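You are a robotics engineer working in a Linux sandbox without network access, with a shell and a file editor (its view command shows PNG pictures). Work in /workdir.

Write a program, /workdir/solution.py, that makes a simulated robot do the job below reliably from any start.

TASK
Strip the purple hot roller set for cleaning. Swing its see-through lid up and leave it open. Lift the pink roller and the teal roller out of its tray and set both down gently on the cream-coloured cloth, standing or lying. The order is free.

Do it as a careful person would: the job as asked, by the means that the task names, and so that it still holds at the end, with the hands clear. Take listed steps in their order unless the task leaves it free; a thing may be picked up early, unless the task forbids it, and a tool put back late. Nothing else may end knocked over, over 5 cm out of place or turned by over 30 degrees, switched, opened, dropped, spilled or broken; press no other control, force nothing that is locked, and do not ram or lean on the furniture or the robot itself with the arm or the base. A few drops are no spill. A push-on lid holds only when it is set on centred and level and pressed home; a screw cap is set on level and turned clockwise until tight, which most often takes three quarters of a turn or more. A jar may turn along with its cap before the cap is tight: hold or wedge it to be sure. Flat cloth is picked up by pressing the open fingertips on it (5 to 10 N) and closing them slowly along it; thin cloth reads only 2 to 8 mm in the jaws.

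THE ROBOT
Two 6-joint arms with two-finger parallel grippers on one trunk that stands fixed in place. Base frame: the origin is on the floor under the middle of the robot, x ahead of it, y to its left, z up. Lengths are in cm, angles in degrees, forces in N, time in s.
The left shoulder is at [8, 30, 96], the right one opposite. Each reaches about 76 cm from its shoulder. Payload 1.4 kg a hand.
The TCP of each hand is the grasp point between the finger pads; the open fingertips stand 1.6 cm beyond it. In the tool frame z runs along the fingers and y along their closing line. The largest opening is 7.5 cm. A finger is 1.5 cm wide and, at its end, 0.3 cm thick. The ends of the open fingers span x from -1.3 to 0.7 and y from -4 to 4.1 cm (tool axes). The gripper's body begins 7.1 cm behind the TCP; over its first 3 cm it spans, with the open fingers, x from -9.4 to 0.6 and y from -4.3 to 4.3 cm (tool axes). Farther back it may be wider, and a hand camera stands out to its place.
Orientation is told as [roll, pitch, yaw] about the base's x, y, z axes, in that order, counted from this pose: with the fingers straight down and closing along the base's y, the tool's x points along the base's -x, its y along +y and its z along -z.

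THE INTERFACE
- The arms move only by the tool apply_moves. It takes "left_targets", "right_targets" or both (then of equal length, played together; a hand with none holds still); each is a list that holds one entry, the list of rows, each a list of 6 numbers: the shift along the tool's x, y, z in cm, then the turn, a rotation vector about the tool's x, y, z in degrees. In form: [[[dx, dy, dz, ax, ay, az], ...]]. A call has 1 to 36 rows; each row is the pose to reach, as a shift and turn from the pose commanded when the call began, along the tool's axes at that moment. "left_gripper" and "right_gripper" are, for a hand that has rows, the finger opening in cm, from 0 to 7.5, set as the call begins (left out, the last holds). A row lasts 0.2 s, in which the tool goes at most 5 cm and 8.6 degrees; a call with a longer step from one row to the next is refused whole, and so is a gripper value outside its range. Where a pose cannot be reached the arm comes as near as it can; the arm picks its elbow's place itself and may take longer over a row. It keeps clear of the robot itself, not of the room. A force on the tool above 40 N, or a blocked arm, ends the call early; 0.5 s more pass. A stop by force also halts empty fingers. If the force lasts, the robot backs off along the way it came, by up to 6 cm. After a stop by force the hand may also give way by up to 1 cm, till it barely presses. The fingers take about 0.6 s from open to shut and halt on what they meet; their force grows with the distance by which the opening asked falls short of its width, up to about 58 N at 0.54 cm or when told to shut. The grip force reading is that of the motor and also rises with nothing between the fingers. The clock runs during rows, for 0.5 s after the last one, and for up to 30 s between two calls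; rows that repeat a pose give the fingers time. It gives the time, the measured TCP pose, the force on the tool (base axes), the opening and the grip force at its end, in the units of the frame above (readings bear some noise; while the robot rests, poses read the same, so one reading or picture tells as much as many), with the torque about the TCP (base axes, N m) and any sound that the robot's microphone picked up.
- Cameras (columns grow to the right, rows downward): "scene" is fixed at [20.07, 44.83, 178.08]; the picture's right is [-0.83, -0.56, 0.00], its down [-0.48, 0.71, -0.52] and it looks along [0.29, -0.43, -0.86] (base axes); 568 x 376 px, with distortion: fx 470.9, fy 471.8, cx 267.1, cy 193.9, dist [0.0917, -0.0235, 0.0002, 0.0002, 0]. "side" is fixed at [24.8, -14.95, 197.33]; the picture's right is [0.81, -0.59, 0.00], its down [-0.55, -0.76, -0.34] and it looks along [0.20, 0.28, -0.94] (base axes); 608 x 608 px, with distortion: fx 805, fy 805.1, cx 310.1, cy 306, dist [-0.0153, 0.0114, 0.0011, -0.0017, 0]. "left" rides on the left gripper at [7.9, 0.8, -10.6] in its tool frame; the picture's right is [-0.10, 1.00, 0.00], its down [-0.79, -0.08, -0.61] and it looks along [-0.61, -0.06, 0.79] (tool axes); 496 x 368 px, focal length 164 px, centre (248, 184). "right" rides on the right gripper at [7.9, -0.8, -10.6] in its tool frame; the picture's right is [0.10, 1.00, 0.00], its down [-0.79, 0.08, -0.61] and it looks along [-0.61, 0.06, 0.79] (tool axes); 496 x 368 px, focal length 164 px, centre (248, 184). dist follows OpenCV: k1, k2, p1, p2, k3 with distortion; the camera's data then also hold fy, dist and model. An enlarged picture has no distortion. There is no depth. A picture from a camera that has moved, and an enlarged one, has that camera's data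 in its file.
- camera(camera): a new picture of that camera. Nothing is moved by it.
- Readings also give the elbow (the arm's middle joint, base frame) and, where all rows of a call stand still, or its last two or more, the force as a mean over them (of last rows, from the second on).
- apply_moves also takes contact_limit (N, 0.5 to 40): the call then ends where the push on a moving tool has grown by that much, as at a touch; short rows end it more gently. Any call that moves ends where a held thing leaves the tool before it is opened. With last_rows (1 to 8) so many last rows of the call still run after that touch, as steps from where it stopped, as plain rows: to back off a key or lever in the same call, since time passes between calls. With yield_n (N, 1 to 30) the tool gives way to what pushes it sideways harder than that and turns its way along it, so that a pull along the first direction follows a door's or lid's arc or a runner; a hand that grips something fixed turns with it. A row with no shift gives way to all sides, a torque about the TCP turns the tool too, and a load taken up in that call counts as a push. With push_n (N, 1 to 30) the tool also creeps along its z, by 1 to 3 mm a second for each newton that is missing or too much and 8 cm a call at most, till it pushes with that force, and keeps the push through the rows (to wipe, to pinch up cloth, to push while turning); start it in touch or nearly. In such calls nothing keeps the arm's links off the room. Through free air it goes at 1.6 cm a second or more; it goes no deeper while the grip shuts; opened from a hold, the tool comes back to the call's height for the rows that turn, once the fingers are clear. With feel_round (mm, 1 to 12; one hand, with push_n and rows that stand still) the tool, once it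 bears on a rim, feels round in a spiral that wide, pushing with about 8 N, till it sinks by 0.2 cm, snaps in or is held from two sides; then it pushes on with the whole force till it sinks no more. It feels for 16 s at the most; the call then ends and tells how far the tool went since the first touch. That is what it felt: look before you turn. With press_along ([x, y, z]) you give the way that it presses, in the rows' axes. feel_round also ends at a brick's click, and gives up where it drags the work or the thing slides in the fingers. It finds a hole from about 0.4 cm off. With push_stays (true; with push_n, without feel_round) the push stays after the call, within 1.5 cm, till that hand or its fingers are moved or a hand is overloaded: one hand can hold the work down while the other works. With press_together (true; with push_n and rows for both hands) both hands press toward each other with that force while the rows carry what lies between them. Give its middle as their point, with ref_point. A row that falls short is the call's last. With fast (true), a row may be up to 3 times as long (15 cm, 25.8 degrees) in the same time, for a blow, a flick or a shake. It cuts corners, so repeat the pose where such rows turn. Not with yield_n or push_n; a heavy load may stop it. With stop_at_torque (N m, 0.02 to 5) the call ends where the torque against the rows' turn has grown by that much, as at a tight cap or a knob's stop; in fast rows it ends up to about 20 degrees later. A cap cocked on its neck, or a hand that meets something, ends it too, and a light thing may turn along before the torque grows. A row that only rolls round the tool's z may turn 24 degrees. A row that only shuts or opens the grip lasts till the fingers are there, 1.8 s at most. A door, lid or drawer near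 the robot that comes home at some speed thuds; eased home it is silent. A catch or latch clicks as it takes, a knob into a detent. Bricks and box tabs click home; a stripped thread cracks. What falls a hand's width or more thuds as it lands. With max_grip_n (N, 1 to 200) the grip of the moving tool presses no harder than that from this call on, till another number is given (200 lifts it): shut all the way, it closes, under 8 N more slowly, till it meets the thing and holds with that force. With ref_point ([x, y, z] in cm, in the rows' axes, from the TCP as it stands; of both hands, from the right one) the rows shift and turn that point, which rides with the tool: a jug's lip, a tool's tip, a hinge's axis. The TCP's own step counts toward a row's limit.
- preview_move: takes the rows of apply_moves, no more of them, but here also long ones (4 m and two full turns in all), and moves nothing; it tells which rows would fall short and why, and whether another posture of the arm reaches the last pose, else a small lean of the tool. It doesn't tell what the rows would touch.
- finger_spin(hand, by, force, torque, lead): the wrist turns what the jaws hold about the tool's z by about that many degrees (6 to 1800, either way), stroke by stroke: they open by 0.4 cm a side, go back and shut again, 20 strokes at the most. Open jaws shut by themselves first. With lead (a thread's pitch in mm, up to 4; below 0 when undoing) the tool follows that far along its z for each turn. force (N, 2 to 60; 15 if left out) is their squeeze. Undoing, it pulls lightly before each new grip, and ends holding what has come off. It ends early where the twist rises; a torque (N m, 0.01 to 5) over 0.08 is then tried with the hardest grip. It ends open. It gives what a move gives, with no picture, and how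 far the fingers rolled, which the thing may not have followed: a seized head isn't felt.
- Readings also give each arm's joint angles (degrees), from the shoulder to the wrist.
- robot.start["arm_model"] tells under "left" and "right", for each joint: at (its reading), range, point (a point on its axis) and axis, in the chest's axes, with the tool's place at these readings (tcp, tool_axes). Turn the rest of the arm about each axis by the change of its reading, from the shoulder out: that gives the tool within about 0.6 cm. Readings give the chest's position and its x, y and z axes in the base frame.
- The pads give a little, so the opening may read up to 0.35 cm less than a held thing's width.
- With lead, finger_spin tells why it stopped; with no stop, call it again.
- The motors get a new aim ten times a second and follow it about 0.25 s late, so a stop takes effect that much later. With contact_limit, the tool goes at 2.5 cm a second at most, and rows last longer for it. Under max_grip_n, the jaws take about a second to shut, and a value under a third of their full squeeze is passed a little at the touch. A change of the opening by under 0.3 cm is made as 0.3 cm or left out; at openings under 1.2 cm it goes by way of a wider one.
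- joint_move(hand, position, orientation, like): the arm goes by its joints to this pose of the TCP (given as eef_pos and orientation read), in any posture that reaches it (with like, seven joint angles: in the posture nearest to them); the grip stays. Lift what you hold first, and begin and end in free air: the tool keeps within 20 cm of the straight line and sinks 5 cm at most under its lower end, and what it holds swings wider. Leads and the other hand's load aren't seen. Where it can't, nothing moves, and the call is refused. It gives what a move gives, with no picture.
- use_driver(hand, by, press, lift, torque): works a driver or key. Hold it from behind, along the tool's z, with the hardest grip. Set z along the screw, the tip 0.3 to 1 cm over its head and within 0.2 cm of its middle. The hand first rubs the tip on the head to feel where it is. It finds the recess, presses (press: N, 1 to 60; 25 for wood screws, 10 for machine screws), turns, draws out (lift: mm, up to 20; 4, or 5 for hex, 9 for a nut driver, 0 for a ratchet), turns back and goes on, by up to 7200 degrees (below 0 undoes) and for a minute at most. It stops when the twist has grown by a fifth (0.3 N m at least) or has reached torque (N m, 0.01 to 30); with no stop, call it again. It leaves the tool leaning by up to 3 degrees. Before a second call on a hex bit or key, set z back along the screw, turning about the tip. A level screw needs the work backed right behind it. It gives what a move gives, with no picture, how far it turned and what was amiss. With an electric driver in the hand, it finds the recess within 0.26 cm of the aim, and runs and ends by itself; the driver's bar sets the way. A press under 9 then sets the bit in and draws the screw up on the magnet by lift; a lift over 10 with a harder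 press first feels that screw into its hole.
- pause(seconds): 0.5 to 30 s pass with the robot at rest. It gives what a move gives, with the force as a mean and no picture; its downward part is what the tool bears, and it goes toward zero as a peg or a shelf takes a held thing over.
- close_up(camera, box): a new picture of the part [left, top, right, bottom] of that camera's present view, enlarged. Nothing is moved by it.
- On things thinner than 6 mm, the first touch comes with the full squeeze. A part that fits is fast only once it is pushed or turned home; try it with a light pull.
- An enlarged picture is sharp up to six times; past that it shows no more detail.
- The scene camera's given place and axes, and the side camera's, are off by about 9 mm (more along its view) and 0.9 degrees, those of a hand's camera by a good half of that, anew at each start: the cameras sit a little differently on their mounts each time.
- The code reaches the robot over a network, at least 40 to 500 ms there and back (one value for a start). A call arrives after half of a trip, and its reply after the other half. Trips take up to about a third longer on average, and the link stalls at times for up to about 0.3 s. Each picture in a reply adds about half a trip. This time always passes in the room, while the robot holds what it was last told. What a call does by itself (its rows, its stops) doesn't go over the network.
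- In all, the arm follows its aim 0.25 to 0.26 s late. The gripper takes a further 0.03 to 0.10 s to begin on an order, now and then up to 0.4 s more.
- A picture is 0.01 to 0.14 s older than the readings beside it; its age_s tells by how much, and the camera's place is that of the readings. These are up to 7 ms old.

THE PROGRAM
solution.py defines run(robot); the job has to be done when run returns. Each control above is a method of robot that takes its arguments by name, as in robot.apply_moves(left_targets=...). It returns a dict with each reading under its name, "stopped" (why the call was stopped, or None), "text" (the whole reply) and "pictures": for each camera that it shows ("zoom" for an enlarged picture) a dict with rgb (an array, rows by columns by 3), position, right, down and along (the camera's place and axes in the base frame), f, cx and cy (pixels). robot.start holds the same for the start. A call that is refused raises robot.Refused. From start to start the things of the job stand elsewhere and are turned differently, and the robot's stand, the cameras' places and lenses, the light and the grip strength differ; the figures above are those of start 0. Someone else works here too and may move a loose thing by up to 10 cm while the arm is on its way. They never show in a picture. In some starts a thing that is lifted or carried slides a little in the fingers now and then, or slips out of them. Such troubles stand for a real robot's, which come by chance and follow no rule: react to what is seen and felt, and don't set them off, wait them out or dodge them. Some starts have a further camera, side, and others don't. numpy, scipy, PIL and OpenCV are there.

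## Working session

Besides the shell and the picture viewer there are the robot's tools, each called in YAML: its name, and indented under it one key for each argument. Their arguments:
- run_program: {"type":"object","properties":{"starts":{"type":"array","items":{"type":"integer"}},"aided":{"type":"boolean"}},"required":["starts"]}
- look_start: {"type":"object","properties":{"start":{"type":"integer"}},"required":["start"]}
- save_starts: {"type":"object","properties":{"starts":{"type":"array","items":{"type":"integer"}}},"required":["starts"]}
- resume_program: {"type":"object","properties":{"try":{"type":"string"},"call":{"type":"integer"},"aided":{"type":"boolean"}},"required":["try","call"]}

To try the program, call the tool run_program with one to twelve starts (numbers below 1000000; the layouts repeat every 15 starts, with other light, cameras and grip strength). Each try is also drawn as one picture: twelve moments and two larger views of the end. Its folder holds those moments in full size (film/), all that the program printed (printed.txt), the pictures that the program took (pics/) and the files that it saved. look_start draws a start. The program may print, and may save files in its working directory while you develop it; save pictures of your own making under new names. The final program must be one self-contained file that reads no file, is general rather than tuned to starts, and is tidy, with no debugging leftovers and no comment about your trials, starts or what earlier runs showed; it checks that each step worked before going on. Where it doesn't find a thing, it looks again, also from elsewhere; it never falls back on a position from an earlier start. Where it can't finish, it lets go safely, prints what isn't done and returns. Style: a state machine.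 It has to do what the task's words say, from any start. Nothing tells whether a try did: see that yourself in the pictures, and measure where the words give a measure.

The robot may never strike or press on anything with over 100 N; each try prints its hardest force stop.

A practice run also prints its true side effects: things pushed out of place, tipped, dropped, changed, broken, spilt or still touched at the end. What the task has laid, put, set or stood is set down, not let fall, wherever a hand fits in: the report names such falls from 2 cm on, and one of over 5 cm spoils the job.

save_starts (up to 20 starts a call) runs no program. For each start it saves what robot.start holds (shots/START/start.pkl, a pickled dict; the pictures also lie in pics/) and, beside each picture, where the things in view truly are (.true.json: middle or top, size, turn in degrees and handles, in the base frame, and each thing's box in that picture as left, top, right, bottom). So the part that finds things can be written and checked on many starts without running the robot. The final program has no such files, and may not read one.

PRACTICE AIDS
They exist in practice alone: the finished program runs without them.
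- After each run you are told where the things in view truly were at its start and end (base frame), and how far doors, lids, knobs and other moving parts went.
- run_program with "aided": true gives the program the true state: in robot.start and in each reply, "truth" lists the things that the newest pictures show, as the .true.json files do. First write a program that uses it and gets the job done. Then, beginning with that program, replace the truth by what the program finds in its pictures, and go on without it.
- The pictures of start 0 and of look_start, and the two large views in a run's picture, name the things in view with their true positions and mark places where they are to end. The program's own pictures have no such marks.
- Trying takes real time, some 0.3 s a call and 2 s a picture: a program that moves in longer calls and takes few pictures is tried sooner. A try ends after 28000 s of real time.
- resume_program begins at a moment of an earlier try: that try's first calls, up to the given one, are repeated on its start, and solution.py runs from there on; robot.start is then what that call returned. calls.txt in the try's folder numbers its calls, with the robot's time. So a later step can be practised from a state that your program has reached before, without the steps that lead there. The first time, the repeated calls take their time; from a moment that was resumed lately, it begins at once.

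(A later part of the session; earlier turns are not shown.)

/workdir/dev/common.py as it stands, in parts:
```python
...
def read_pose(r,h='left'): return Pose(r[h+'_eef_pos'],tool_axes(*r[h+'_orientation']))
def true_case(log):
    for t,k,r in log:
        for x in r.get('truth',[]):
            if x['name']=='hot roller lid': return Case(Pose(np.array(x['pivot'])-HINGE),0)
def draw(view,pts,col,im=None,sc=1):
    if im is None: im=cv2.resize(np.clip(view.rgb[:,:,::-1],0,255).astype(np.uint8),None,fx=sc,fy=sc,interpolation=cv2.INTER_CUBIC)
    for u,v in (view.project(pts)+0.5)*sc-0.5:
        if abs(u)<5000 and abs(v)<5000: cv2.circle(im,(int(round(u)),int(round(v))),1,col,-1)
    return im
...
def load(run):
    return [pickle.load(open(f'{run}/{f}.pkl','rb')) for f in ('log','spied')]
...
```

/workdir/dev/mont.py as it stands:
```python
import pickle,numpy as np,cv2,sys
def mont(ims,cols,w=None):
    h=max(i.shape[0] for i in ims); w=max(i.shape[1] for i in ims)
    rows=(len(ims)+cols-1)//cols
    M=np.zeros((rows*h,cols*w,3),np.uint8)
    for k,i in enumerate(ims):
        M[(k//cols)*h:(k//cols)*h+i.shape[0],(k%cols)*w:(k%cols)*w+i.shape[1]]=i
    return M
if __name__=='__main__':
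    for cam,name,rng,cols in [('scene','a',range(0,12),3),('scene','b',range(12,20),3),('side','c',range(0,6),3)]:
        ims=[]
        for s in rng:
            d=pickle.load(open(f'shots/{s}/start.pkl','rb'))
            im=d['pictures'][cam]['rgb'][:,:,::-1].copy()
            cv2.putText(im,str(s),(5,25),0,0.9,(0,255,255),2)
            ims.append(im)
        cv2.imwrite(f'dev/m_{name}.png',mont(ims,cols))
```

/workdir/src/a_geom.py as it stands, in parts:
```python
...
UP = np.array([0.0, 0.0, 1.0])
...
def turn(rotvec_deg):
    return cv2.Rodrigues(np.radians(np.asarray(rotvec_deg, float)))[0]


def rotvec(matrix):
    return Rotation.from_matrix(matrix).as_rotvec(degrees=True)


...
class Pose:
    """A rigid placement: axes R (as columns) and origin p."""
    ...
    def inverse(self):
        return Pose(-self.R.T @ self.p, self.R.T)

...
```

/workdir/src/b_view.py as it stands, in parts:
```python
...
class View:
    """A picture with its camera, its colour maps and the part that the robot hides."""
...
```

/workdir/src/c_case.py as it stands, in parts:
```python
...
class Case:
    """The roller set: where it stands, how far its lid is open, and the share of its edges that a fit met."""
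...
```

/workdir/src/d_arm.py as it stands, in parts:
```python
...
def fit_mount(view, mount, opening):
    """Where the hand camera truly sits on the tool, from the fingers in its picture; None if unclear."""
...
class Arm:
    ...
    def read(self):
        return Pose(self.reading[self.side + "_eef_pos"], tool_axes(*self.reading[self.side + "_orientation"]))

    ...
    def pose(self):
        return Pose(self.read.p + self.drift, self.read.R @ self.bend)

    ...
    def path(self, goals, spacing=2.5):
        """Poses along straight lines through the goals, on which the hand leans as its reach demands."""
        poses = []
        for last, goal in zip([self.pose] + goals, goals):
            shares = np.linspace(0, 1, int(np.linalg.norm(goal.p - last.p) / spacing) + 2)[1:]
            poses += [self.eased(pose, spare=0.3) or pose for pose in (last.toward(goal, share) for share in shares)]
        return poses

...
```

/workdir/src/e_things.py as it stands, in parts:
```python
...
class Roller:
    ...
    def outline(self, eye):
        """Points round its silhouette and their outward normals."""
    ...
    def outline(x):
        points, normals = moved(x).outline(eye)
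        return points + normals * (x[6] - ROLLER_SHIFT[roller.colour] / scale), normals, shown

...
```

```bash
cd /workdir && cat src/f_scene.py dev/tail.py dev/build.py dev/common.py
```

```text
# ---------------------------------------------------------------- the scene, and plans within it

COLOURS = ("teal", "pink")


class Scene:
    """What is known of the counter. All places are told relative to the set as it was found."""

    def __init__(self, robot, arms):
        self.robot, self.arms = robot, arms
        self.case, self.cloth, self.rollers = None, None, {}
        self.corrections = {name: Pose() for name in ("scene", "side") if name in robot.start["pictures"]}
        self.aligned = set()

    @property
    def floor(self):
        return self.case.pose.p[2] + 0.2

    def other(self, colour):
        return next((roller for name, roller in self.rollers.items() if name != colour), None)

    def on_cloth(self, roller):
        return np.abs(self.cloth.local(roller.middle)[:2]).max() < CLOTH_SIDE / 2 - 3

    def fixed_views(self):
        views = {}
        for name, correction in self.corrections.items():
            views[name] = view = View(self.robot.camera(camera=name)["pictures"][name])
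            view.hidden = view.silhouette([solid for arm in self.arms for solid in arm.solids()]) > 0
            view.pose = correction @ view.pose
        return views

    def align(self, views, found):
        """Correct the fixed cameras that found the set, so that they see it at its known place."""
        for name in self.corrections:
            if found.get(name):
                change = self.case.pose @ found[name].pose.inverse()
                self.corrections[name], views[name].pose = change @ self.corrections[name], change @ views[name].pose
                self.aligned.add(name)
        return [balance(views[name], self.case) for name in sorted(self.aligned) if name in views]

    def find_case(self, views, tilt):
        found = {name: match_case(view, first_guesses(view), [20, 20, 30, tilt, tilt, 30, 0.3], 0.65)
                 for name, view in views.items()}
        best = max(filter(None, found.values()), key=lambda case: case.quality, default=None)
        if best:
            self.case = Case(Pose(best.pose.p, turn(best.yaw * UP)), 0)
            self.align(views, found)
        return best is not None

    def overview(self):
        """Pictures of the fixed cameras, aligned on the set, whose place and lid angle they update."""
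        views = self.fixed_views()
        guesses = [Case(self.case.pose, angle) for angle in (self.case.angle, 0, 45, 90)]
        found = {name: match_case(view, guesses, [6, 6, 0.5, 0.5, 0.5, 10, 10], 0.6) for name, view in views.items()}
        best, pose = max(filter(None, found.values()), key=lambda case: case.quality, default=None), self.case.pose
        if best:
            if np.linalg.norm(best.pose.p - pose.p) > 4.5 or abs(best.yaw - self.case.yaw) > 5:
                pose = Pose(np.r_[best.pose.p[:2], pose.p[2]], turn(best.yaw * UP))
                for arm in self.arms:
                    arm.registered = False
            self.case = Case(pose, best.angle, best.quality) if best.quality > 0.75 else Case(pose, self.case.angle)
        return self.align(views, found)

    def register(self, arm, whole=False):
        """Look at the set from the hand and learn where the hand truly is; returns the picture."""
        view = arm.look(None if whole else np.vstack(self.case.solids()))
        shift, twist, jump = (1.2, 2, 2.5) if arm.registered else (4, 4, 7)
        seen = match_case(view, [self.case], [shift] * 3 + [twist] * 3 + [0.3 if self.case.angle < 3 else 8])
        if seen is None or np.linalg.norm(seen.pose.p - self.case.pose.p) > jump:
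            arm.registered = False
            raise Setback("the hand does not see the set where it was")
        arm.correct(self.case.pose @ seen.pose.inverse() @ arm.pose)
        self.case, view.pose = Case(self.case.pose, seen.angle), arm.pose @ arm.mount
        note('register', arm, self.case)  #DEV
        return balance(view, self.case)

    def find_rollers(self, fixed, near):
        """Find the rollers in all pictures together, or else in the fixed cameras' alone, which are newer."""
        for colour in COLOURS:
            last = self.rollers.pop(colour, None)
            for views in (fixed + near, fixed):
                value, roller = find_roller(colour, views, self.case, self.other(colour), last)
                if value > 0.45:
                    self.rollers[colour] = roller
                    break

    def clearance(self, poses, opening, held=None, skip=None):
        """For each tool pose, the least gap between the hand, with what it holds, and the things."""
        centres, radii = hand_spheres(opening)
        if held is not None:
            centres, radii = np.vstack([centres, held.points()]), np.r_[radii, np.zeros(len(held.points()))]
        points = np.array([pose.at(centres) for pose in poses])
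        gaps = [self.case.distance(points), points[..., 2] - self.floor]
        gaps += [roller.distance(points) for colour, roller in self.rollers.items() if colour != skip]
        return (np.min(gaps, 0) - radii).min(1)

    def route(self, arm, goal, opening=None, held=None):
        """Goals that lead to this one round and over the things, as directly as is safe."""
        start, skip = arm.pose, held.colour if held else None
        opening = max(arm.opening, opening or 0)
        back = -start.R[:, 2] * [1, 1, 0]
        wanted = min(2.0, self.clearance([start, goal], opening, held, skip).min() - 0.1)
        options = []
        for rise, retreat, over in itertools.product((0, 4, 8), (0, 5, 10), (False, True)):
            via = start.shifted(retreat * back + UP * (rise + over * max(0, goal.p[2] - start.p[2])))
            goals = [via] * bool(rise or retreat or over) + [goal.shifted(UP * (via.p[2] - goal.p[2]))] * over + [goal]
            gap = self.clearance(arm.path(goals, 1.5), opening, held, skip).min()
            options.append((gap, goals))
            if gap >= wanted:
                break
        gap, goals = max(options, key=lambda option: option[0])
        note('route', len(options), float(gap), float(wanted))  #DEV
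        if gap < min(wanted, 0.0) - 0.3:
            raise Setback("no free way for the hand")
        return goals

    def plan_set_down(self, arm, held, opening):
        """The best score and tool pose to rest a held roller (in tool axes) on the cloth; None if there is none."""
        steps = np.linspace(-6, 6, 7)
        spots = self.cloth.at(list(itertools.product(steps, steps, [0.2])))
        worth = -0.12 * np.maximum(np.abs(self.cloth.local(spots)[:, :2]).max(1) - 4, 0)
        other = self.other(held.colour)
        if other is not None:
            apart = np.linalg.norm((spots - other.middle)[:, :2], axis=1)
            worth -= 0.3 * np.maximum(8 - apart, 0) + 0.04 * np.maximum(apart.max() - apart - 4, 0) * (apart.min() > 8)

        def badness(lean):
            axes = tool_axes(0, -lean, 0)
            slope = np.degrees(np.arcsin(min(1.0, abs(axes[2] @ held.axis))))
            centres, radii = hand_spheres(opening)
            gap = (centres[-2:] @ axes[2] - radii[-2:]).min() - (held.points() @ axes[2]).min()
            return 0.05 * min(90 - slope, slope) + max(1.5 - gap, 0) ** 2 / 2

        options = []
        for lean in sorted(range(0, 76, 3), key=badness)[:4]:
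            cost = badness(lean)
            for (spot, value), swing in itertools.product(zip(spots, worth), (0, -25, 25)):
                axes = tool_axes(0, -lean, arm.bearing(spot) + swing)
                foot = np.r_[axes[:2] @ held.middle, (held.points() @ axes[2]).min()]
                options.append((value - cost - 0.004 * abs(swing), Pose(spot - foot, axes)))
        best = None
        for value, pose in sorted(options, key=lambda option: -option[0]):
            if best and value <= best[0]:
                break
            raised = [pose.shifted(3 * UP), pose.shifted(UP * 3 - 5 * pose.R[:, 2])]
            value -= 0.5 * max(2.5 - self.clearance(raised, opening, skip=held.colour).min(), 0)
            if (not best or value > best[0]) and arm.reaches(pose.shifted(UP)):
                best = (value, pose)
        return best if best and best[0] > -3 else None

    def grasps(self, arm, roller):
        """Ways to take a roller: the tool pose, and the width that the fingers will meet."""
        bearing = arm.bearing(roller.middle)
        if roller.standing:
            ways = [(bearing + swing, 3.1) for swing in range(-48, 49, 8)]
            point, leans = roller.middle + 1.5 * UP, range(36, 72, 4)
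        else:
            ways = [(heading(roller.axis) + 90 * k, 6.0 if k % 2 else 3.1) for k in range(4)]
            point, leans = roller.middle + 0.9 * UP, range(0, 72, 6)
        return [(Pose(point, tool_axes(0, -lean, yaw)), width) for (yaw, width), lean in itertools.product(ways, leans)]

    def plan_pick(self, rollers):
        """The best arm, roller, grasp and opening from which the cloth can be reached too."""
        options = []
        for arm, roller in itertools.product(self.arms, rollers):
            other = self.other(roller.colour)
            for (pose, width), play in itertools.product(self.grasps(arm, roller), (1.2, 0.7)):
                opening = min(width + 2 * play, WIDE_OPEN)
                approach = [pose.shifted(-back * pose.R[:, 2]) for back in (0, 2, 4, 6)]
                gap = self.clearance(approach, opening, skip=roller.colour).min()
                off_line = 1 - unit(pose.R[:2, 2] - pose.R[:2, 0]) @ unit((pose.p - arm.chain.shoulder)[:2])
                value = 2 * min(gap, 0.9) + 0.6 * play - off_line - 0.01 * abs(lean_of(pose) - 52)
                if other is not None:
                    sight_line = np.linspace(pose.at(arm.mount.p), roller.middle + UP, 15)
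                    value -= 0.4 * max(1.5 - other.distance(sight_line).min(), 0)
                if gap > -0.1:
                    options.append((value, arm, roller, pose, opening))
        best, set_downs = None, {}
        for value, arm, roller, pose, opening in sorted(options, key=lambda option: -option[0]):
            if best and value <= best[0]:
                break
            if not arm.reaches(pose, 1.5) or not arm.eased(pose.shifted(LIFT * UP), spare=0.3):
                continue
            held = roller.carried(pose.inverse())
            key = (arm.side, roller.colour, *np.round(np.abs(held.axis), 2))
            if key not in set_downs:
                set_downs[key] = self.plan_set_down(arm, held, opening)
            if set_downs[key] and (not best or value + set_downs[key][0] > best[0]):
                best = (value + set_downs[key][0], arm, roller, pose, opening)
        note('plan', *(best or ()))  #DEV
        return best and best[1:]


def lean_of(pose):
    return np.degrees(np.arccos(np.clip(-pose.R[2, 2], -1, 1)))




# ---- development wrapper
import pickle, traceback
np.set_printoptions(precision=2, suppress=True, linewidth=220)
LOG, NOTES = [], []
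class Rec:
    def __init__(s, robot):
        s.r = robot; s.start = robot.start; s.Refused = robot.Refused; LOG.append(('start', {}, robot.start))
    def __getattr__(s, n):
        f = getattr(s.r, n)
        def g(**k):
            r = f(**k); LOG.append((n, k, r)); return r
        return g
def rpy_of(R): return Rotation.from_matrix(R @ np.diag([-1., 1, -1])).as_euler('xyz', degrees=True)
def show(a):
    if isinstance(a, Arm):
        return '%s p%s o%s lag%s w%.2f F%s' % (a.side[0], a.pose.p, np.round(rpy_of(a.pose.R)), a.read.p - a.aim.p, a.opening, np.round(a.reading[a.side + '_wrist_force']))
    if isinstance(a, Case): return 'case%s yaw%.1f lid%.1f' % (a.pose.p, a.yaw, a.angle)
    if isinstance(a, Pose): return 'pose%s o%s' % (a.p, np.round(rpy_of(a.R)))
    if isinstance(a, Roller): return '%s%s ax%s' % (a.colour, a.middle, a.axis)
    if isinstance(a, View): return 'view'
    if isinstance(a, float): return '%.2f' % a
    return str(a)
def note(tag, *args):
    line = '%d %s %s' % (len(LOG) - 1, tag, ' '.join(show(a) for a in args))
    if tag == 'register': line += ' drift%s bend%s' % (args[0].drift, np.round(rotvec(args[0].bend), 1))
    NOTES.append(line)
    if tag == 'fit': FITS.append((len(LOG) - 1, args[0].pose.p, args[0].pose.R, args[1].pose.p, args[1].pose.R, args[1].angle, args[2]))
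    if tag.startswith('!'): print(line)
def keep(view):
    return dict(n=view.n, p=view.pose.p, R=view.pose.R, ref=view.reference, hidden=np.packbits(view.hidden))
def spy(name, record):
    real = globals()[name]
    def f(*a, **k):
        out = real(*a, **k); CALLS.append((name, len(LOG) - 1, record(out, *a, **k))); return out
    globals()[name] = f
CALLS = []
_init = View.__init__
def init(self, picture):
    _init(self, picture)
    self.n = next(((n, k) for n in range(len(LOG) - 1, -1, -1) for k, p in LOG[n][2].get('pictures', {}).items() if p is picture), None)
View.__init__ = init
pc = lambda c: (c.pose.p, c.pose.R, c.angle)
pr = lambda r: r and (r.colour, r.middle, r.axis)
spy('refine_roller', lambda out, view, roller, case, spread, other=None: (keep(view), pr(roller), pc(case), spread, pr(other), pr(out[0]), out[1]))
_fr = Scene.find_rollers
def fr(self, fixed, near):
    _fr(self, fixed, near); CALLS.append(('find_rollers', len(LOG) - 1, ([keep(v) for v in fixed], [keep(v) for v in near], pc(self.case), [pr(r) for r in self.rollers.values()])))
Scene.find_rollers = fr
FITS = []
real_run = run
def run(robot):
    try: real_run(Rec(robot))
    except Exception: print(traceback.format_exc()[-900:])
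    finally:
        pickle.dump(LOG, open('log.pkl', 'wb')); pickle.dump(FITS, open('fits.pkl', 'wb')); pickle.dump(CALLS, open('spied.pkl', 'wb')); open('notes.txt', 'w').write('\n'.join(NOTES) + '\n')
import glob,sys
s=''.join(open(f).read() for f in sorted(glob.glob('/workdir/src/*.py')))
if 'final' in sys.argv: s=''.join(l for l in s.splitlines(True) if '#DEV' not in l)
else: s+=open('/workdir/dev/tail.py').read()
compile(s,'solution.py','exec'); open('/workdir/solution.py','w').write(s)
import glob,pickle,sys,time
import numpy as np
np.set_printoptions(precision=2,suppress=True,linewidth=220)
sys.path.insert(0,'/workdir/dev')
from mont import mont
exec(''.join(open(f).read() for f in sorted(glob.glob('/workdir/src/*.py'))),globals())
def read_pose(r,h='left'): return Pose(r[h+'_eef_pos'],tool_axes(*r[h+'_orientation']))
def true_case(log):
    for t,k,r in log:
        for x in r.get('truth',[]):
            if x['name']=='hot roller lid': return Case(Pose(np.array(x['pivot'])-HINGE),0)
def draw(view,pts,col,im=None,sc=1):
    if im is None: im=cv2.resize(np.clip(view.rgb[:,:,::-1],0,255).astype(np.uint8),None,fx=sc,fy=sc,interpolation=cv2.INTER_CUBIC)
    for u,v in (view.project(pts)+0.5)*sc-0.5:
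        if abs(u)<5000 and abs(v)<5000: cv2.circle(im,(int(round(u)),int(round(v))),1,col,-1)
    return im
last={}
def note(t,*a): last[t]=a
def things(log,n=None):
    T={}
    for t,k,r in log[:None if n is None else n+1]:
        tr=r.get('truth',[]); rl=[x for x in tr if x['name']=='hair roller']
        for x in tr: T[x['name']]=x
        if len(rl)==2: T['rollers']=rl
    return T
RUNS=['runs/008_start1']+[f'runs/009_start{s}' for s in (3,7,8,14,20,27,39)]
def open_views(run):
    log=pickle.load(open(run+'/log.pkl','rb')); F=[f for f in pickle.load(open(run+'/fits.pkl','rb')) if f[5]>45]; T=things(log); tc=true_case(log); oc=Case(tc.pose,T['hot roller lid']['now'])
    H=[];X=[]
    for n,vp,vR,cp,cR,a,sh in F:
        v=View(log[n][2]['pictures']['zoom']); side=log[n][1]['camera']; st=log[0][2]
        w=[r[side+'_width'] for t,k,r in log[:n] if side+'_width' in r][-1]
        m=fit_mount(v,read_pose(st,side).inverse()@View(st['pictures'][side]).pose,w); v.pose=m; v.hidden=v.silhouette(hand_solids(w))>0
        v.pose=Pose(vp,vR); c,sh=refine_case(v,Case(Pose(cp,cR),a),[1.2]*3+[2]*3+[5]); v.pose=tc.pose@c.pose.inverse()@v.pose; H.append(balance(v,oc))
    for n in range(len(log)-1,0,-1):
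        t,k,r=log[n]
        if t=='camera' and k['camera'] in('scene','side') and n>12:
            v=View(r['pictures'][k['camera']]); c=match_case(v,[oc],[4,4,.5,.5,.5,3,8],0.45)
            if c: v.pose=tc.pose@c.pose.inverse()@v.pose; X.append(balance(v,oc))
    return H,X[::-1],oc,T
def load(run):
    return [pickle.load(open(f'{run}/{f}.pkl','rb')) for f in ('log','spied')]
def unkeep(log,k):
    n,name=k['n']; v=View(log[n][2]['pictures'][name]); v.pose=Pose(k['p'],k['R']); v.reference=k['ref']
    v.hidden=np.unpackbits(k['hidden'])[:v.hidden.size].reshape(v.shape)>0; return v
def ucase(c): return Case(Pose(c[0],c[1]),c[2])
def uroll(r): return r and Roller(*r)
```

```bash
cd /workdir && cat > dev/t30.py <<'E'
import sys; sys.path.insert(0,'/workdir/dev')
from common import *
run=sys.argv[1]; ns=[int(a) for a in sys.argv[2:]]
log,_=load(run); F=pickle.load(open(run+'/fits.pkl','rb'))
ims=[]
c0=None
for n,vp,vR,cp,cR,a,sh in F:
    if n in ns and 'zoom' in log[n][2]['pictures']:
        v=View(log[n][2]['pictures']['zoom']); v.pose=Pose(vp,vR); c=Case(Pose(cp,cR),a)
        p,_,s=c.outline(v.pose.p); im=draw(v,p[s],(0,255,0))
        k=Case(Pose([60.63,11.61,88.94],turn(-0.4*UP)),a); p,_,s=k.outline(v.pose.p); im=draw(v,p[s],(0,0,255),im)
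        ims.append(im)
print([i.shape for i in ims])
cv2.imwrite('dev/v.png',np.hstack(ims))
E
python3 dev/t30.py runs/015_start10 33 35
```

```text
[(368, 496, 3), (368, 496, 3)]
```

View /workdir/dev/v.png

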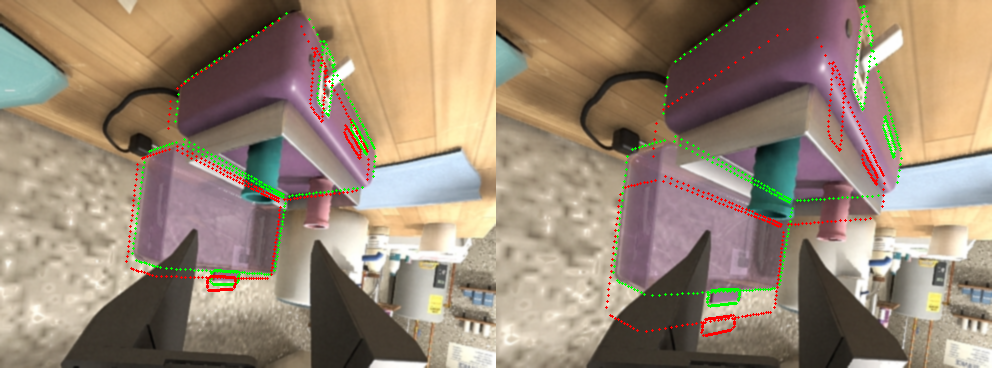

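```bash
cd /workdir && cat > dev/t31.py <<'E'
import sys; sys.path.insert(0,'/workdir/dev')
from common import *
run=sys.argv[1]
log,_=load(run); F=pickle.load(open(run+'/fits.pkl','rb'))
st=log[0][2]
for n,(t,k,r) in enumerate(log):
    if t=='close_up' or (t=='camera' and k['camera'] in ('left','right')):
        side=k['camera']
        if side!=sys.argv[2]: continue
        pic=r['pictures'].get('zoom') or r['pictures'][side]
        rd=[q for _,_,q in log[:n] if side+'_width' in q][-1]
        v=View(pic); gm=read_pose(st,side).inverse()@View(st['pictures'][side]).pose
        given=v.pose; mine=read_pose(rd,side)@gm
        w=rd[side+'_width']
        m=fit_mount(v,gm,w)
        print(n,t,k.get('box'),'w',w,'age',pic.get('age_s'),'given-mine',given.p-mine.p,rotvec(given.R@mine.R.T),'mount',m and (m.p-gm.p), [k for k in r.keys() if 'time' in k],r.get('time_s'),rd['time_s'])
E
python3 dev/t31.py runs/015_start10 right; sed -n 30,37p runs/015_start10/calls.txt | cut -c1-200
```

```text
31 camera None w 6.98 age 0.02 given-mine [-0.1   0.03  0.01] [ 0.11 -0.02 -0.09] mount [-0.46  0.   -0.01] [] None 70.1
33 close_up [72, 0, 415, 254] w 6.98 age 0.034 given-mine [-0.12  0.01  0.  ] [ 0.11  0.06 -0.09] mount [-0.46  0.   -0.03] ['1.45 times; it has an f, cx and cy of its own'] None 73.2
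35 close_up [69, 0, 412, 253] w 5.5 age 0.022 given-mine [-0.11 -0.01  0.04] [ 0.18 -0.1  -0.01] mount [-0.47  0.01 -0.03] ['1.45 times; it has an f, cx and cy of its own'] None 75.9
42 camera None w 6.98 age 0.038 given-mine [-0.09  0.01  0.01] [ 0.06  0.03 -0.1 ] mount [-0.47  0.    0.  ] [] None 93.2
75 close_up [88, 0, 431, 254] w 6.98 age 0.027 given-mine [-0.14 -0.01  0.02] [ 0.07  0.06 -0.09] mount [-0.46  0.   -0.03] ['1.45 times; it has an f, cx and cy of its own'] None 172.8
77 close_up [89, 0, 431, 253] w 5.5 age 0.022 given-mine [-0.15 -0.02  0.01] [ 0.09  0.02 -0.03] mount [-0.45  0.01 -0.06] ['1.45 times; it has an f, cx and cy of its own'] None 175.5
81 close_up [124, 79, 372, 263] w 5.5 age 0.029 given-mine [-0.11  0.01 -0.01] [ 0.13 -0.   -0.05] mount [-0.44  0.01 -0.07] ['2.00 times; it has an f, cx and cy of its own'] None 180.9
84 close_up [125, 80, 373, 264] w 3.0 age 0.033 given-mine [-0.1  -0.03  0.01] [0.09 0.09 0.01] mount [-0.58  0.04  0.17] ['2.00 times; it has an f, cx and cy of its own'] None 187.9
86 close_up [125, 79, 373, 263] w 3.0 age 0.026 given-mine [-0.09  0.    0.02] [ 0.07  0.06 -0.11] mount [-0.57  0.04  0.15] ['2.00 times; it has an f, cx and cy of its own'] None 193.6
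102 camera None w 6.01 age 0.018 given-mine [-0.11 -0.01  0.01] [ 0.1   0.05 -0.04] mount [-0.45 -0.   -0.02] [] None 211.1
30 70.1 s apply_moves
31 70.3 s camera
32 73.2 s apply_moves
33 73.4 s close_up
34 75.9 s apply_moves
35 76.2 s close_up
36 78.3 s apply_moves
37 80.7 s apply_moves
```

```bash
cd /workdir && cat > dev/t32.py <<'E'
import sys; sys.path.insert(0,'/workdir/dev')
from common import *
import re
run=sys.argv[1]
log,_=load(run); F=pickle.load(open(run+'/fits.pkl','rb'))
st=log[0][2]; tc=true_case(log)
for n,vp,vR,cp,cR,a,sh in F:
    t,k,r=log[n]
    side=k['camera']
    if side not in('left','right'): continue
    rd=[q for _,_,q in log[:n] if side+'_width' in q][-1]
    gm=read_pose(st,side).inverse()@View(st['pictures'][side]).pose
    cam=tc.pose@Pose(cp,cR).inverse()@Pose(vp,vR)
    tool=cam@gm.inverse(); rp=read_pose(rd,side)
    print(n,side,'q%.2f'%sh,'read',rp.p,'true-read',tool.p-rp.p,'bend',np.round(rotvec(rp.R.T@tool.R),1),'J',np.round(rd[side+'_joint angles']),'F',np.round(rd[side+'_wrist_force']))
E
python3 dev/t32.py runs/015_start10; sed -n 80,200p runs/015_start10/notes.txt | cut -c1-230 | grep -v lower | head -70
```

```text
6 left q0.94 read [ 38.9   11.78 100.84] true-read [-0.71  0.61 -0.47] bend [-0.6  0.8  0.8] J [ 40. -11.   0. 123.  17. 123.  25.] F [-2.  1.  0.]
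8 left q0.90 read [48.29 10.73 99.  ] true-read [-0.92  0.34 -0.78] bend [-0.2 -0.2  0.9] J [ 32.   8.   0. 110.   8. 117.  19.] F [-3.  1. -1.]
13 left q0.90 read [52.71 10.81 97.73] true-read [-0.89  0.3  -0.76] bend [-0.2 -0.3  0.9] J [ 29.  16.   0. 103.   6. 114.  17.] F [ 1. -0.  2.]
15 left q0.82 read [54.83 10.83 97.53] true-read [-0.9   0.25 -0.73] bend [-0.3 -0.7  0.8] J [ 27.  20.   0.  98.   6. 113.  16.] F [-4.  1. -2.]
26 left q0.90 read [ 48.    14.84 106.92] true-read [-0.7   0.76 -0.62] bend [0.9 0.4 0.7] J [22. 10.  0. 82. 44. 98.  9.] F [ 4. -2.  2.]
31 right q0.91 read [ 44.69   7.34 105.75] true-read [-0.1   0.3   0.65] bend [-2.5 -1.4 -3.4] J [ 48.  35.   0.  50.  54. 108.  20.] F [-4. -5. -4.]
33 right q0.84 read [ 56.07  -2.32 106.77] true-read [-0.14  0.24  1.22] bend [-1.  -2.1 -3.8] J [ 25.  38.   0.  45.  48.  74. -12.] F [-7. -3. -3.]
35 right q0.80 read [ 58.93   0.69 102.06] true-read [0.47 0.22 3.51] bend [ 0.3 -5.9 -5.4] J [ 27.  59.   0.  17.  58.  74. -11.] F [ 3.  2. -1.]
42 right q0.91 read [ 47.53   6.77 106.4 ] true-read [-0.35  0.55  0.63] bend [-1.3 -1.6 -3.6] J [ 45.  42.   0.  37.  59. 107.  21.] F [-0. -2.  0.]
47 left q0.80 read [ 53.63  17.96 106.47] true-read [-0.5   0.67 -0.66] bend [0.  1.3 0.1] J [15. 10.  0. 90. 24. 92.  2.] F [-4.  1. -2.]
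49 left q0.76 read [ 57.15  17.02 103.86] true-read [-0.61  0.58 -0.94] bend [ 1.2 -0.4 -0.1] J [14. 17.  0. 87. 19. 91.  1.] F [-5.  1. -2.]
75 right q0.82 read [ 55.02  -2.59 105.27] true-read [-0.34  0.06  1.64] bend [-0.8 -1.2 -3.5] J [26. 25.  0. 74. 23. 79. -4.] F [-3. -2. -1.]
77 right q0.85 read [ 58.63   1.45 102.27] true-read [-0.2  -0.17  1.01] bend [-1.5 -2.2 -3.8] J [28. 38.  0. 61. 23. 80. -4.] F [-5. -3. -2.]
45 roller teal 1.05 teal[58.18  4.15 98.04] ax[0. 0. 1.] 1162
45 roller pink 1.04 pink[58.6  16.97 98.04] ax[0. 0. 1.] 1467
45 cloth 1.43 [ 51.43 -17.33  88.94] 0 0.00
45 plan 2.41 l p[ 23.41  47.16 102.98] o[  0. -20.  45.] lag[0.09 0.01 0.03] w6.98 F[-1. -2. -2.] pink[58.6  16.97 98.04] ax[0. 0. 1.] pose[58.6  16.97 99.54] o[  0. -56. -14.] 5.50
45 state PICK
45 route 1 5.67 2.00
46 move l p[ 50.95  19.11 105.01] o[ -0. -55. -13.] lag[-0.42  0.34 -0.06] w6.98 F[-4.  1. -2.] 17 {'left_gripper': 7.0}
47 fit view case[60.56 11.53 89.07] yaw-1.4 lid90.9 0.80 0.80 0.80
47 register l p[ 51.12  18.97 105.04] o[ -0. -54. -12.] lag[-0.42  0.34 -0.06] w6.98 F[-4.  1. -2.] case[60.63 11.61 88.94] yaw-0.4 lid90.9 drift[-2.51  1.01 -1.43] bend[0.3 1.3 0.4]
47 sight pink [58.6  17.08 98.02] [0. 0. 0.] [-0.01  0.11 -0.01] 1.00
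47 other [58.18  4.18 98.01] [ 0.    0.03 -0.03] 1.00
48 move l p[ 54.64  18.03 102.43] o[  0. -55. -14.] lag[-0.33  0.06 -0.11] w5.50 F[-5.  1. -2.] 5 {'left_gripper': 5.5}
49 fit view case[60.53 12.09 88.92] yaw0.4 lid91.1 0.76 0.76 0.76
49 register l p[ 54.49  17.92 102.18] o[ -1. -57. -13.] lag[-0.33  0.06 -0.11] w5.50 F[-5.  1. -2.] case[60.63 11.61 88.94] yaw-0.4 lid91.1 drift[-2.66  0.9  -1.68] bend[ 1.4 -0.4  0.1]
49 sight pink [58.6  17.13 97.96] [0. 0. 0.] [ 0.01  0.04 -0.06] 1.00
49 other [58.12  4.1  98.18] [-0.07 -0.09  0.17] 1.00
50 move l p[ 55.26  17.92 102.64] o[ -1. -57. -13.] lag[-0.17 -0.1   0.16] w5.50 F[-6.  1. -2.] 2 {}
51 move l p[ 55.25  17.96 102.33] o[ -1. -57. -13.] lag[ 0.07 -0.06  0.44] w5.50 F[-4.  2. -1.] 2 {}
52 move l p[58.38 17.11 99.25] o[ -1. -56. -13.] lag[-0.42 -0.01 -0.12] w5.50 F[-4.  2. -2.] 7 {}
53 sight pink [58.7  17.25 97.8 ] [0. 0. 0.] [ 0.09  0.12 -0.16] 1.00
53 grasp l p[58.38 17.11 99.25] o[ -1. -56. -13.] lag[-0.42 -0.01 -0.12] w5.50 F[-4.  2. -2.] pose[58.7  17.25 99.3 ] o[  0. -56. -14.]
54 move l p[58.4  17.11 99.28] o[ -1. -56. -13.] lag[-0.4  -0.01 -0.09] w3.00 F[-5.  2.  0.] 10 {'left_gripper': 0.0, 'max_grip_n': 15}
55 move l p[ 58.27  17.08 103.69] o[ -1. -56. -13.] lag[-0.13 -0.03 -0.09] w3.00 F[-3.  2. -3.] 6 {}
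55 state SET_DOWN
56 held l p[ 58.27  17.08 103.69] o[ -1. -56. -13.] lag[-0.13 -0.03 -0.09] w3.00 F[-3.  2. -3.] [1.07 0.   1.05] [-0.82 -0.   -0.57] -> [1.03 0.02 1.07] [-0.82  0.01 -0.57] 1.00
56 spot -0.11 pose[ 47.18 -19.05  93.63] o[ -0. -57. -50.]
56 route 8 2.10 2.00
57 move l p[ 47.29 -18.8  107.21] o[ -0. -68. -49.] lag[0.11 0.26 0.03] w3.00 F[-1.  2. -0.] 36 {}
58 move l p[ 47.29 -19.04  98.01] o[ -0. -57. -50.] lag[ 0.11  0.02 -0.12] w3.00 F[-3.  4. -1.] 10 {}
59 held l p[ 47.29 -19.04  98.01] o[ -0. -57. -50.] lag[ 0.11  0.02 -0.12] w3.00 F[-3.  4. -1.] [1.03 0.02 1.07] [-0.82  0.01 -0.57] -> [ 1.04 -0.01  1.1 ] [-0.83  0.   -0.55] 1.00
61 cloth 1.02 [ 51.43 -16.33  88.94] 0 1.00
62 move l p[ 47.31 -18.94  95.04] o[ -0. -56. -50.] lag[ 0.13  0.12 -1.09] w3.00 F[ 7. -7.  1.] 5 {}
63 move l p[ 47.23 -18.91  94.51] o[ -0. -56. -50.] lag[ 0.05  0.15 -1.12] w3.00 F[ 7. -8.  1.] 1 {}
64 move l p[ 47.23 -18.92  93.85] o[ -0. -56. -50.] lag[ 0.05  0.14 -1.28] w3.00 F[ 6. -8.  1.] 1 {}
65 move l p[ 47.28 -19.04  93.7 ] o[ -0. -56. -50.] lag[ 0.1   0.02 -0.93] w3.00 F[ 7. -8.  2.] 1 {}
66 move l p[ 47.4  -19.23  93.65] o[ -0. -57. -50.] lag[ 0.22 -0.17 -0.48] w3.00 F[ 7. -8.  0.] 1 {}
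67 move l p[ 47.54 -19.16  93.62] o[ -0. -57. -49.] lag[ 0.36 -0.1  -0.51] w3.59 F[-0.  0. -0.] 4 {'left_gripper': 3.6}
68 move l p[ 47.55 -19.16  93.62] o[ -0. -57. -49.] lag[ 0.37 -0.1  -0.51] w6.01 F[0. 1. 1.] 4 {'left_gripper': 6.0}
69 move l p[ 43.65 -14.7   98.14] o[ -0. -56. -50.] lag[-0.09 -0.02 -0.78] w6.01 F[ 4. -4.  2.] 8 {}
70 state SURVEY
70 route 1 5.16 2.00
71 move l p[ 23.43  46.58 102.67] o[ -0. -20.  44.] lag[ 0.09 -0.32 -0.06] w6.01 F[-2. -3. -2.] 27 {}
73 fit view case[60.62 11.62 88.93] yaw-0.4 lid93.0 0.99 0.99 0.99
73 fit view case[60.63 11.61 88.94] yaw-0.4 lid91.8 0.83 0.83 0.83
73 roller teal 1.01 teal[58.15  4.05 98.04] ax[0. 0. 1.] 274
73 roller pink 1.04 pink[ 47.58 -18.99  92.14] ax[0. 0. 1.] 1037
73 cloth 1.34 [ 51.43 -17.33  88.94] 0 0.00
73 plan 2.30 r p[ 22.79 -44.79 103.43] o[ -0. -20. -41.] lag[-0.17  0.03 -0.21] w6.98 F[-1.  2. -3.] teal[58.15  4.05 98.04] ax[0. 0. 1.] pose[58.15  4.05 99.54] o[  0. -60.  41.] 5.50
73 state PICK
73 route 1 5.88 2.00
74 move r p[ 51.98  -1.41 104.5 ] o[  0. -60.  40.] lag[-0.3  -0.34 -0.04] w6.98 F[-3. -2. -1.] 23 {'right_gripper': 7.0}
75 fit view case[60.54 12.39 88.14] yaw0.0 lid93.0 0.82 0.82 0.79
75 register r p[ 52.03  -2.   105.44] o[  0. -59.  40.] lag[-0.3  -0.34 -0.04] w6.98 F[-3. -2. -1.] case[60.63 11.61 88.94] yaw-0.4 lid93.0 drift[-2.99  0.59  0.17] bend[-0.6 -1.2 -3.3]
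75 sight teal [58.8   5.02 98.12] [0.8  1.33 0.  ] [0.65 0.97 0.08] 0.97
76 move r p[ 55.64   2.04 102.44] o[  0. -60.  41.] lag[-0.22 -0.42  0.07] w5.50 F[-5. -3. -2.] 7 {'right_gripper': 5.5}
77 fit view case[60.4  11.64 89.38] yaw-1.1 lid93.8 0.85 0.85 0.84
77 register r p[ 55.81   1.79 101.81] o[  0. -61.  42.] lag[-0.22 -0.42  0.07] w5.50 F[-5. -3. -2.] case[60.63 11.61 88.94] yaw-0.4 lid93.8 drift[-2.82  0.34 -0.46] bend[-1.3 -2.2 -3.6]
77 sight teal [58.76  4.75 97.97] [0. 0. 0.] [-0.03 -0.27 -0.15] 1.00
78 move r p[ 55.73   2.4  102.72] o[ -1. -61.  42.] lag[-0.09 -0.15  0.5 ] w5.50 F[-5. -4. -3.] 2 {}
79 move r p[ 55.77   2.28 101.88] o[ -0. -60.  42.] lag[-0.05 -0.08  0.56] w5.50 F[6. 4. 3.] 2 {}
80 move r p[58.68  4.63 99.75] o[ -0. -61.  42.] lag[-0.08 -0.3   0.68] w5.50 F[-8. -6. -2.] 7 {}
81 sight teal [58.63  4.61 98.16] [0. 0. 0.] [-0.14 -0.14  0.19] 1.00
81 grasp r p[58.68  4.63 99.75] o[ -0. -61.  42.] lag[-0.08 -0.3   0.68] w5.50 F[-8. -6. -2.] pose[58.63  4.61 99.66] o[  0. -60.  41.]
82 move r p[58.71  4.71 99.71] o[ -0. -60.  41.] lag[-0.05 -0.22  0.64] w3.00 F[-4. -3. -0.] 10 {'right_gripper': 0.0, 'max_grip_n': 15}
83 move r p[ 58.76   4.67 103.21] o[  0. -61.  41.] lag[ 0.05 -0.04 -1.  ] w3.00 F[4. 3. 1.] 7 {}
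83 state SET_DOWN
84 held r p[ 58.76   4.67 103.21] o[  0. -61.  41.] lag[ 0.05 -0.04 -1.  ] w3.00 F[4. 3. 1.] [1.42 0.   0.65] [-0.87 -0.   -0.49] -> [1.66 0.08 0.34] [-0.87  0.01 -0.5 ] 1.00
84 spot -0.10 pose[ 53.99 -13.24  93.76] o[  0. -60.  19.]
84 route 7 2.56 1.45
85 move r p[ 53.93 -13.06  97.66] o[  0. -59.  20.] lag[-0.05  0.18 -0.6 ] w3.00 F[5. 2. 1.] 21 {}
```

```bash
cd /workdir && cat > dev/t33.py <<'E'
import sys; sys.path.insert(0,'/workdir/dev')
from common import *
import re
rows=[]
for run in sys.argv[1:]:
    try: log=pickle.load(open(run+'/log.pkl','rb')); F=pickle.load(open(run+'/fits.pkl','rb'))
    except Exception: continue
    st=log[0][2]; tc=true_case(log)
    if tc is None: continue
    prev=None
    for n,vp,vR,cp,cR,a,sh in F:
        t,k,r=log[n]
        side=k['camera']
        if side not in('left','right') or a<45: continue
        rd=[q for _,_,q in log[:n] if side+'_width' in q][-1]
        gm=read_pose(st,side).inverse()@View(st['pictures'][side]).pose
        cam=tc.pose@Pose(cp,cR).inverse()@Pose(vp,vR)
        tool=cam@gm.inverse(); rp=read_pose(rd,side)
        cur=(n,side,tool.p-rp.p,rotvec(rp.R.T@tool.R),np.round(rd[side+'_joint angles']))
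        if prev and prev[1]==side and n-prev[0]==2:
            rows.append((np.linalg.norm(cur[2]-prev[2]),run[5:],n,side[0],cur[2]-prev[2],np.round(cur[3]-prev[3],1),prev[4][[1,3,4]],cur[4][[1,3,4]]))
        prev=cur
for r in sorted(rows,key=lambda r:-r[0]): print('%.2f'%r[0],*r[1:])
E
python3 dev/t33.py runs/01[2345]*
```

```text
2.37 015_start10 35 r [ 0.61 -0.01  2.29] [ 1.3 -3.8 -1.6] [38. 45. 48.] [59. 17. 58.]
1.43 013_start4 31 r [-0.03  1.23 -0.72] [-2.   0.4  4.5] [33. 50. 53.] [20. 83. 13.]
1.37 015_start14 30 r [-0.59  0.78 -0.96] [-0.7  0.6  2.4] [26. 58. 54.] [25. 65. 37.]
1.32 012_start4 28 r [ 0.26  1.13 -0.64] [-1.9  1.9  3.9] [35. 48. 55.] [22. 81. 15.]
0.68 015_start10 77 r [ 0.14 -0.23 -0.62] [-0.7 -1.  -0.3] [25. 74. 23.] [38. 61. 23.]
0.59 015_start9 30 r [-0.3   0.38 -0.34] [-0.5 -0.4  1.2] [31. 58. 48.] [26. 67. 33.]
0.58 013_start12 34 r [-0.27 -0.41  0.31] [1.3 0.1 0.2] [27. 65. 34.] [37. 55. 35.]
0.58 015_start10 33 r [-0.04 -0.07  0.57] [ 1.4 -0.7 -0.4] [35. 50. 54.] [38. 45. 48.]
0.56 014_start5 78 l [-0.15 -0.43 -0.31] [-1.1 -2.  -0.8] [18. 77. 29.] [26. 71. 26.]
0.53 013_start4 66 l [ 0.07 -0.06  0.52] [ 1.2  3.2 -1. ] [23. 75. 31.] [32. 66. 30.]
0.47 014_start6 58 l [-0.31 -0.35 -0.07] [-0.5 -1.7 -0.2] [28. 63. 40.] [36. 56. 38.]
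0.47 013_start12 32 r [-0.29  0.18 -0.32] [-0.5 -1.3 -0.1] [28. 56. 54.] [27. 65. 34.]
0.45 015_start14 62 l [-0.01 -0.12 -0.43] [ 1.7 -0.9 -0.4] [18. 72. 42.] [22. 75. 31.]
0.44 012_start4 30 r [ 0.24 -0.34 -0.14] [-0.8  0.1  0.4] [22. 81. 15.] [29. 74. 12.]
0.41 012_start4 75 l [-0.24 -0.21 -0.26] [-0.8 -0.5  0.6] [23. 75. 32.] [32. 68. 29.]
0.40 013_start4 33 r [ 0.13 -0.22 -0.3 ] [-0.6 -0.5  0.2] [20. 83. 13.] [30. 73. 12.]
0.39 014_start2 57 l [-0.16 -0.36 -0.02] [-0.1  0.7 -0.1] [17. 76. 37.] [18. 82. 27.]
0.37 014_start0 57 l [-0.24 -0.28 -0.03] [ 0.3  0.1 -0. ] [22. 67. 43.] [27. 68. 37.]
0.36 012_start8 28 r [-0.02 -0.34 -0.12] [ 0.1 -1.1 -0. ] [18. 68. 52.] [29. 58. 45.]
0.36 014_start2 29 l [-0.18 -0.3  -0.07] [-0.1 -0.2  0. ] [ 8. 88. 29.] [13. 89. 21.]
0.34 015_start13 56 l [-0.22 -0.02 -0.27] [ 0.  -0.5  0.1] [18. 73. 35.] [24. 73. 28.]
0.34 012_start4 46 r [-0.34 -0.03  0.03] [ 1.2 -0.2  0. ] [37. 62. 15.] [50. 44. 20.]
0.34 012_start8 63 l [ 0.01 -0.33 -0.04] [-0.1 -0.1  0.2] [27. 66. 34.] [35. 61. 30.]
0.33 015_start11 30 l [-0.2  -0.27 -0.  ] [-0.1 -0.1  0.4] [14. 82. 34.] [20. 81. 28.]
0.33 013_start12 67 l [-0.27 -0.18 -0.04] [ 0.4 -0.8  0.3] [25. 76. 22.] [35. 66. 22.]
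0.31 015_start10 49 l [-0.12 -0.08 -0.28] [ 1.1 -1.7 -0.2] [10. 90. 24.] [17. 87. 19.]
0.30 012_start4 44 r [ 0.02  0.24 -0.18] [-1.  -0.8 -1.2] [26. 74. 16.] [37. 62. 15.]
0.28 013_start3 65 l [-0.18  0.13  0.17] [-0.4 -0.1  0.2] [21. 76. 29.] [28. 71. 27.]
0.28 013_start3 31 l [-0.18  0.1   0.19] [-0.4 -0.1  0.2] [22. 75. 30.] [29. 71. 28.]
0.28 015_start13 30 l [ 0.02 -0.26 -0.09] [0.4 0.4 0.1] [ 3. 94. 27.] [ 9. 94. 20.]
0.26 014_start5 31 l [-0.09 -0.23 -0.1 ] [ 0.4 -0.1  0.2] [17. 73. 40.] [20. 76. 31.]
0.25 015_start22 63 l [-0.04 -0.24 -0.01] [0.2 0.2 0.1] [  1. 100.  27.] [ 9. 97. 23.]
0.24 014_start6 30 l [0.01 0.04 0.24] [0.3 0.8 0.6] [17. 73. 43.] [23. 73. 37.]
0.24 015_start9 65 l [-0.13 -0.19 -0.08] [ 0.2 -0.   0.3] [24. 67. 39.] [30. 66. 32.]
0.24 015_start22 35 l [-0.07 -0.22 -0.06] [ 0.  -0.   0.1] [10. 83. 41.] [14. 85. 33.]
0.22 014_start7 32 l [-0.12 -0.18 -0.05] [ 0.2 -0.2  0.2] [15. 78. 39.] [21. 76. 34.]
0.21 013_start3 48 l [-0.12  0.04  0.16] [-0.5  0.3  0.3] [20. 78. 28.] [28. 72. 27.]
0.20 012_start8 30 r [-0.1  -0.18 -0.01] [ 0.2 -0.2  0. ] [29. 58. 45.] [40. 46. 46.]
0.20 015_start9 32 r [0.02 0.15 0.13] [-0.1  0.4  0.4] [26. 67. 33.] [33. 60. 33.]
0.17 013_start3 82 l [-0.12  0.02  0.12] [-0.3  0.4  0.1] [21. 77. 29.] [29. 71. 28.]
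0.17 012_start1 27 l [-0.   -0.11 -0.12] [-0.1 -0.4  0. ] [13. 79. 39.] [20. 78. 33.]
0.15 014_start3 31 l [-0.06  0.13  0.05] [-0.2  0.1  0.1] [ 8. 92. 26.] [18. 88. 22.]
0.14 014_start0 30 l [-0.09 -0.11  0.02] [ 0.1 -0.1  0.1] [ 4. 93. 31.] [10. 93. 23.]
0.13 015_start14 32 r [-0.08  0.06 -0.09] [-0.4  0.2 -0. ] [25. 65. 37.] [33. 58. 35.]
0.12 014_start3 45 l [-0.09 -0.03 -0.08] [ 0.4 -0.4  0.1] [21. 77. 29.] [28. 73. 26.]
0.12 014_start7 86 l [-0.02 -0.11 -0.04] [ 0.   0.2 -0. ] [11. 81. 46.] [14. 84. 37.]
0.10 015_start11 56 l [-0.08 -0.06  0.01] [ 0.3 -0.3  0.1] [20. 71. 42.] [27. 68. 37.]
0.08 012_start1 57 l [-0.02  0.   -0.07] [-0.  -0.4  0.1] [12. 87. 25.] [21. 82. 20.]
0.08 013_start3 118 l [-0.04  0.07 -0.  ] [0.1 0.1 0.1] [10. 88. 33.] [21. 80. 30.]
0.07 014_start3 76 l [-0.   -0.05 -0.05] [-0.2 -0.3  0.1] [18. 81. 28.] [30. 70. 26.]
```

```bash
cd /workdir && cat > dev/t34.py <<'E'
import sys; sys.path.insert(0,'/workdir/dev')
from common import *
import re
for run in sys.argv[1:]:
    try: log=pickle.load(open(run+'/log.pkl','rb')); N=open(run+'/notes.txt').read().split('\n')
    except Exception: continue
    out=[];lastv=None
    for n,(t,k,r) in enumerate(log):
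        for x in r.get('truth',[]):
            if x['name']=='hot roller lid' and (lastv is None or abs(x['now']-lastv)>0.2): out.append('%d:%.1f'%(n,x['now'])); lastv=x['now']
    est=[l.split()[0]+':'+l.split('lid')[-1] for l in N if re.match(r'\d+ lid ',l)]
    print(run[5:],'cams',[c for c in log[0][2]['pictures'] if c in('side',)],'est',est,'true',*out)
E
python3 dev/t34.py runs/01[2345]*
```

```text
012_start1 cams ['side'] est [] true 0:-0.0 14:24.8 15:54.2 16:90.3 18:89.9
012_start4 cams ['side'] est [] true 0:-0.0 15:18.6 16:54.0 17:84.6
012_start8 cams ['side'] est [] true 0:-0.0 15:26.5 16:55.2 17:92.5 18:92.7 71:92.9
013_start12 cams ['side'] est [] true 0:-0.0 16:22.7 17:64.3 18:89.4 19:89.7
013_start3 cams ['side'] est ['19:86.8'] true 0:-0.0 15:24.6 16:60.8 17:87.8 20:91.9 22:92.2
013_start4 cams ['side'] est ['19:83.5'] true 0:-0.0 15:22.0 16:61.5 17:84.3 20:91.0 22:90.4
014_start0 cams ['side'] est ['18:88.8'] true 0:-0.0 14:26.7 15:62.5 16:87.8 19:91.4 20:91.9
014_start2 cams ['side'] est ['18:89.0'] true 0:-0.0 14:26.9 15:60.7 16:88.9 62:89.2
014_start3 cams ['side'] est ['19:87.7'] true 0:-0.0 15:25.8 16:62.7 17:88.9 20:91.9
014_start5 cams ['side'] est ['19:88.4'] true 0:-0.0 15:27.2 16:61.9 17:89.4 20:93.2 21:93.4 83:93.7
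014_start6 cams ['side'] est ['18:87.5'] true 0:-0.0 14:26.1 15:58.7 16:88.3 19:93.4 21:93.1 35:93.3
014_start7 cams ['side'] est ['21:91.8'] true 0:-0.0 17:28.6 18:63.9 19:91.5 20:91.7 22:92.4
015_start10 cams ['side'] est ['22:92.9'] true 0:-0.0 18:28.0 19:65.4 20:91.6
015_start11 cams ['side'] est ['18:86.7'] true 0:-0.0 14:28.0 15:61.9 16:87.8 19:93.5 60:93.7
015_start13 cams ['side'] est ['19:90.5'] true 0:-0.0 15:26.0 16:58.5 17:90.3 34:90.5
015_start14 cams ['side'] est ['18:88.7'] true 0:-0.0 14:25.6 15:59.2 16:88.9 19:91.2 21:91.6
015_start22 cams ['side'] est ['23:85.4'] true 0:-0.0 19:26.9 20:60.3 21:87.5 24:94.7 26:95.0
015_start9 cams ['side'] est ['19:90.3'] true 0:-0.0 15:27.5 16:62.7 17:92.2 21:91.9
```

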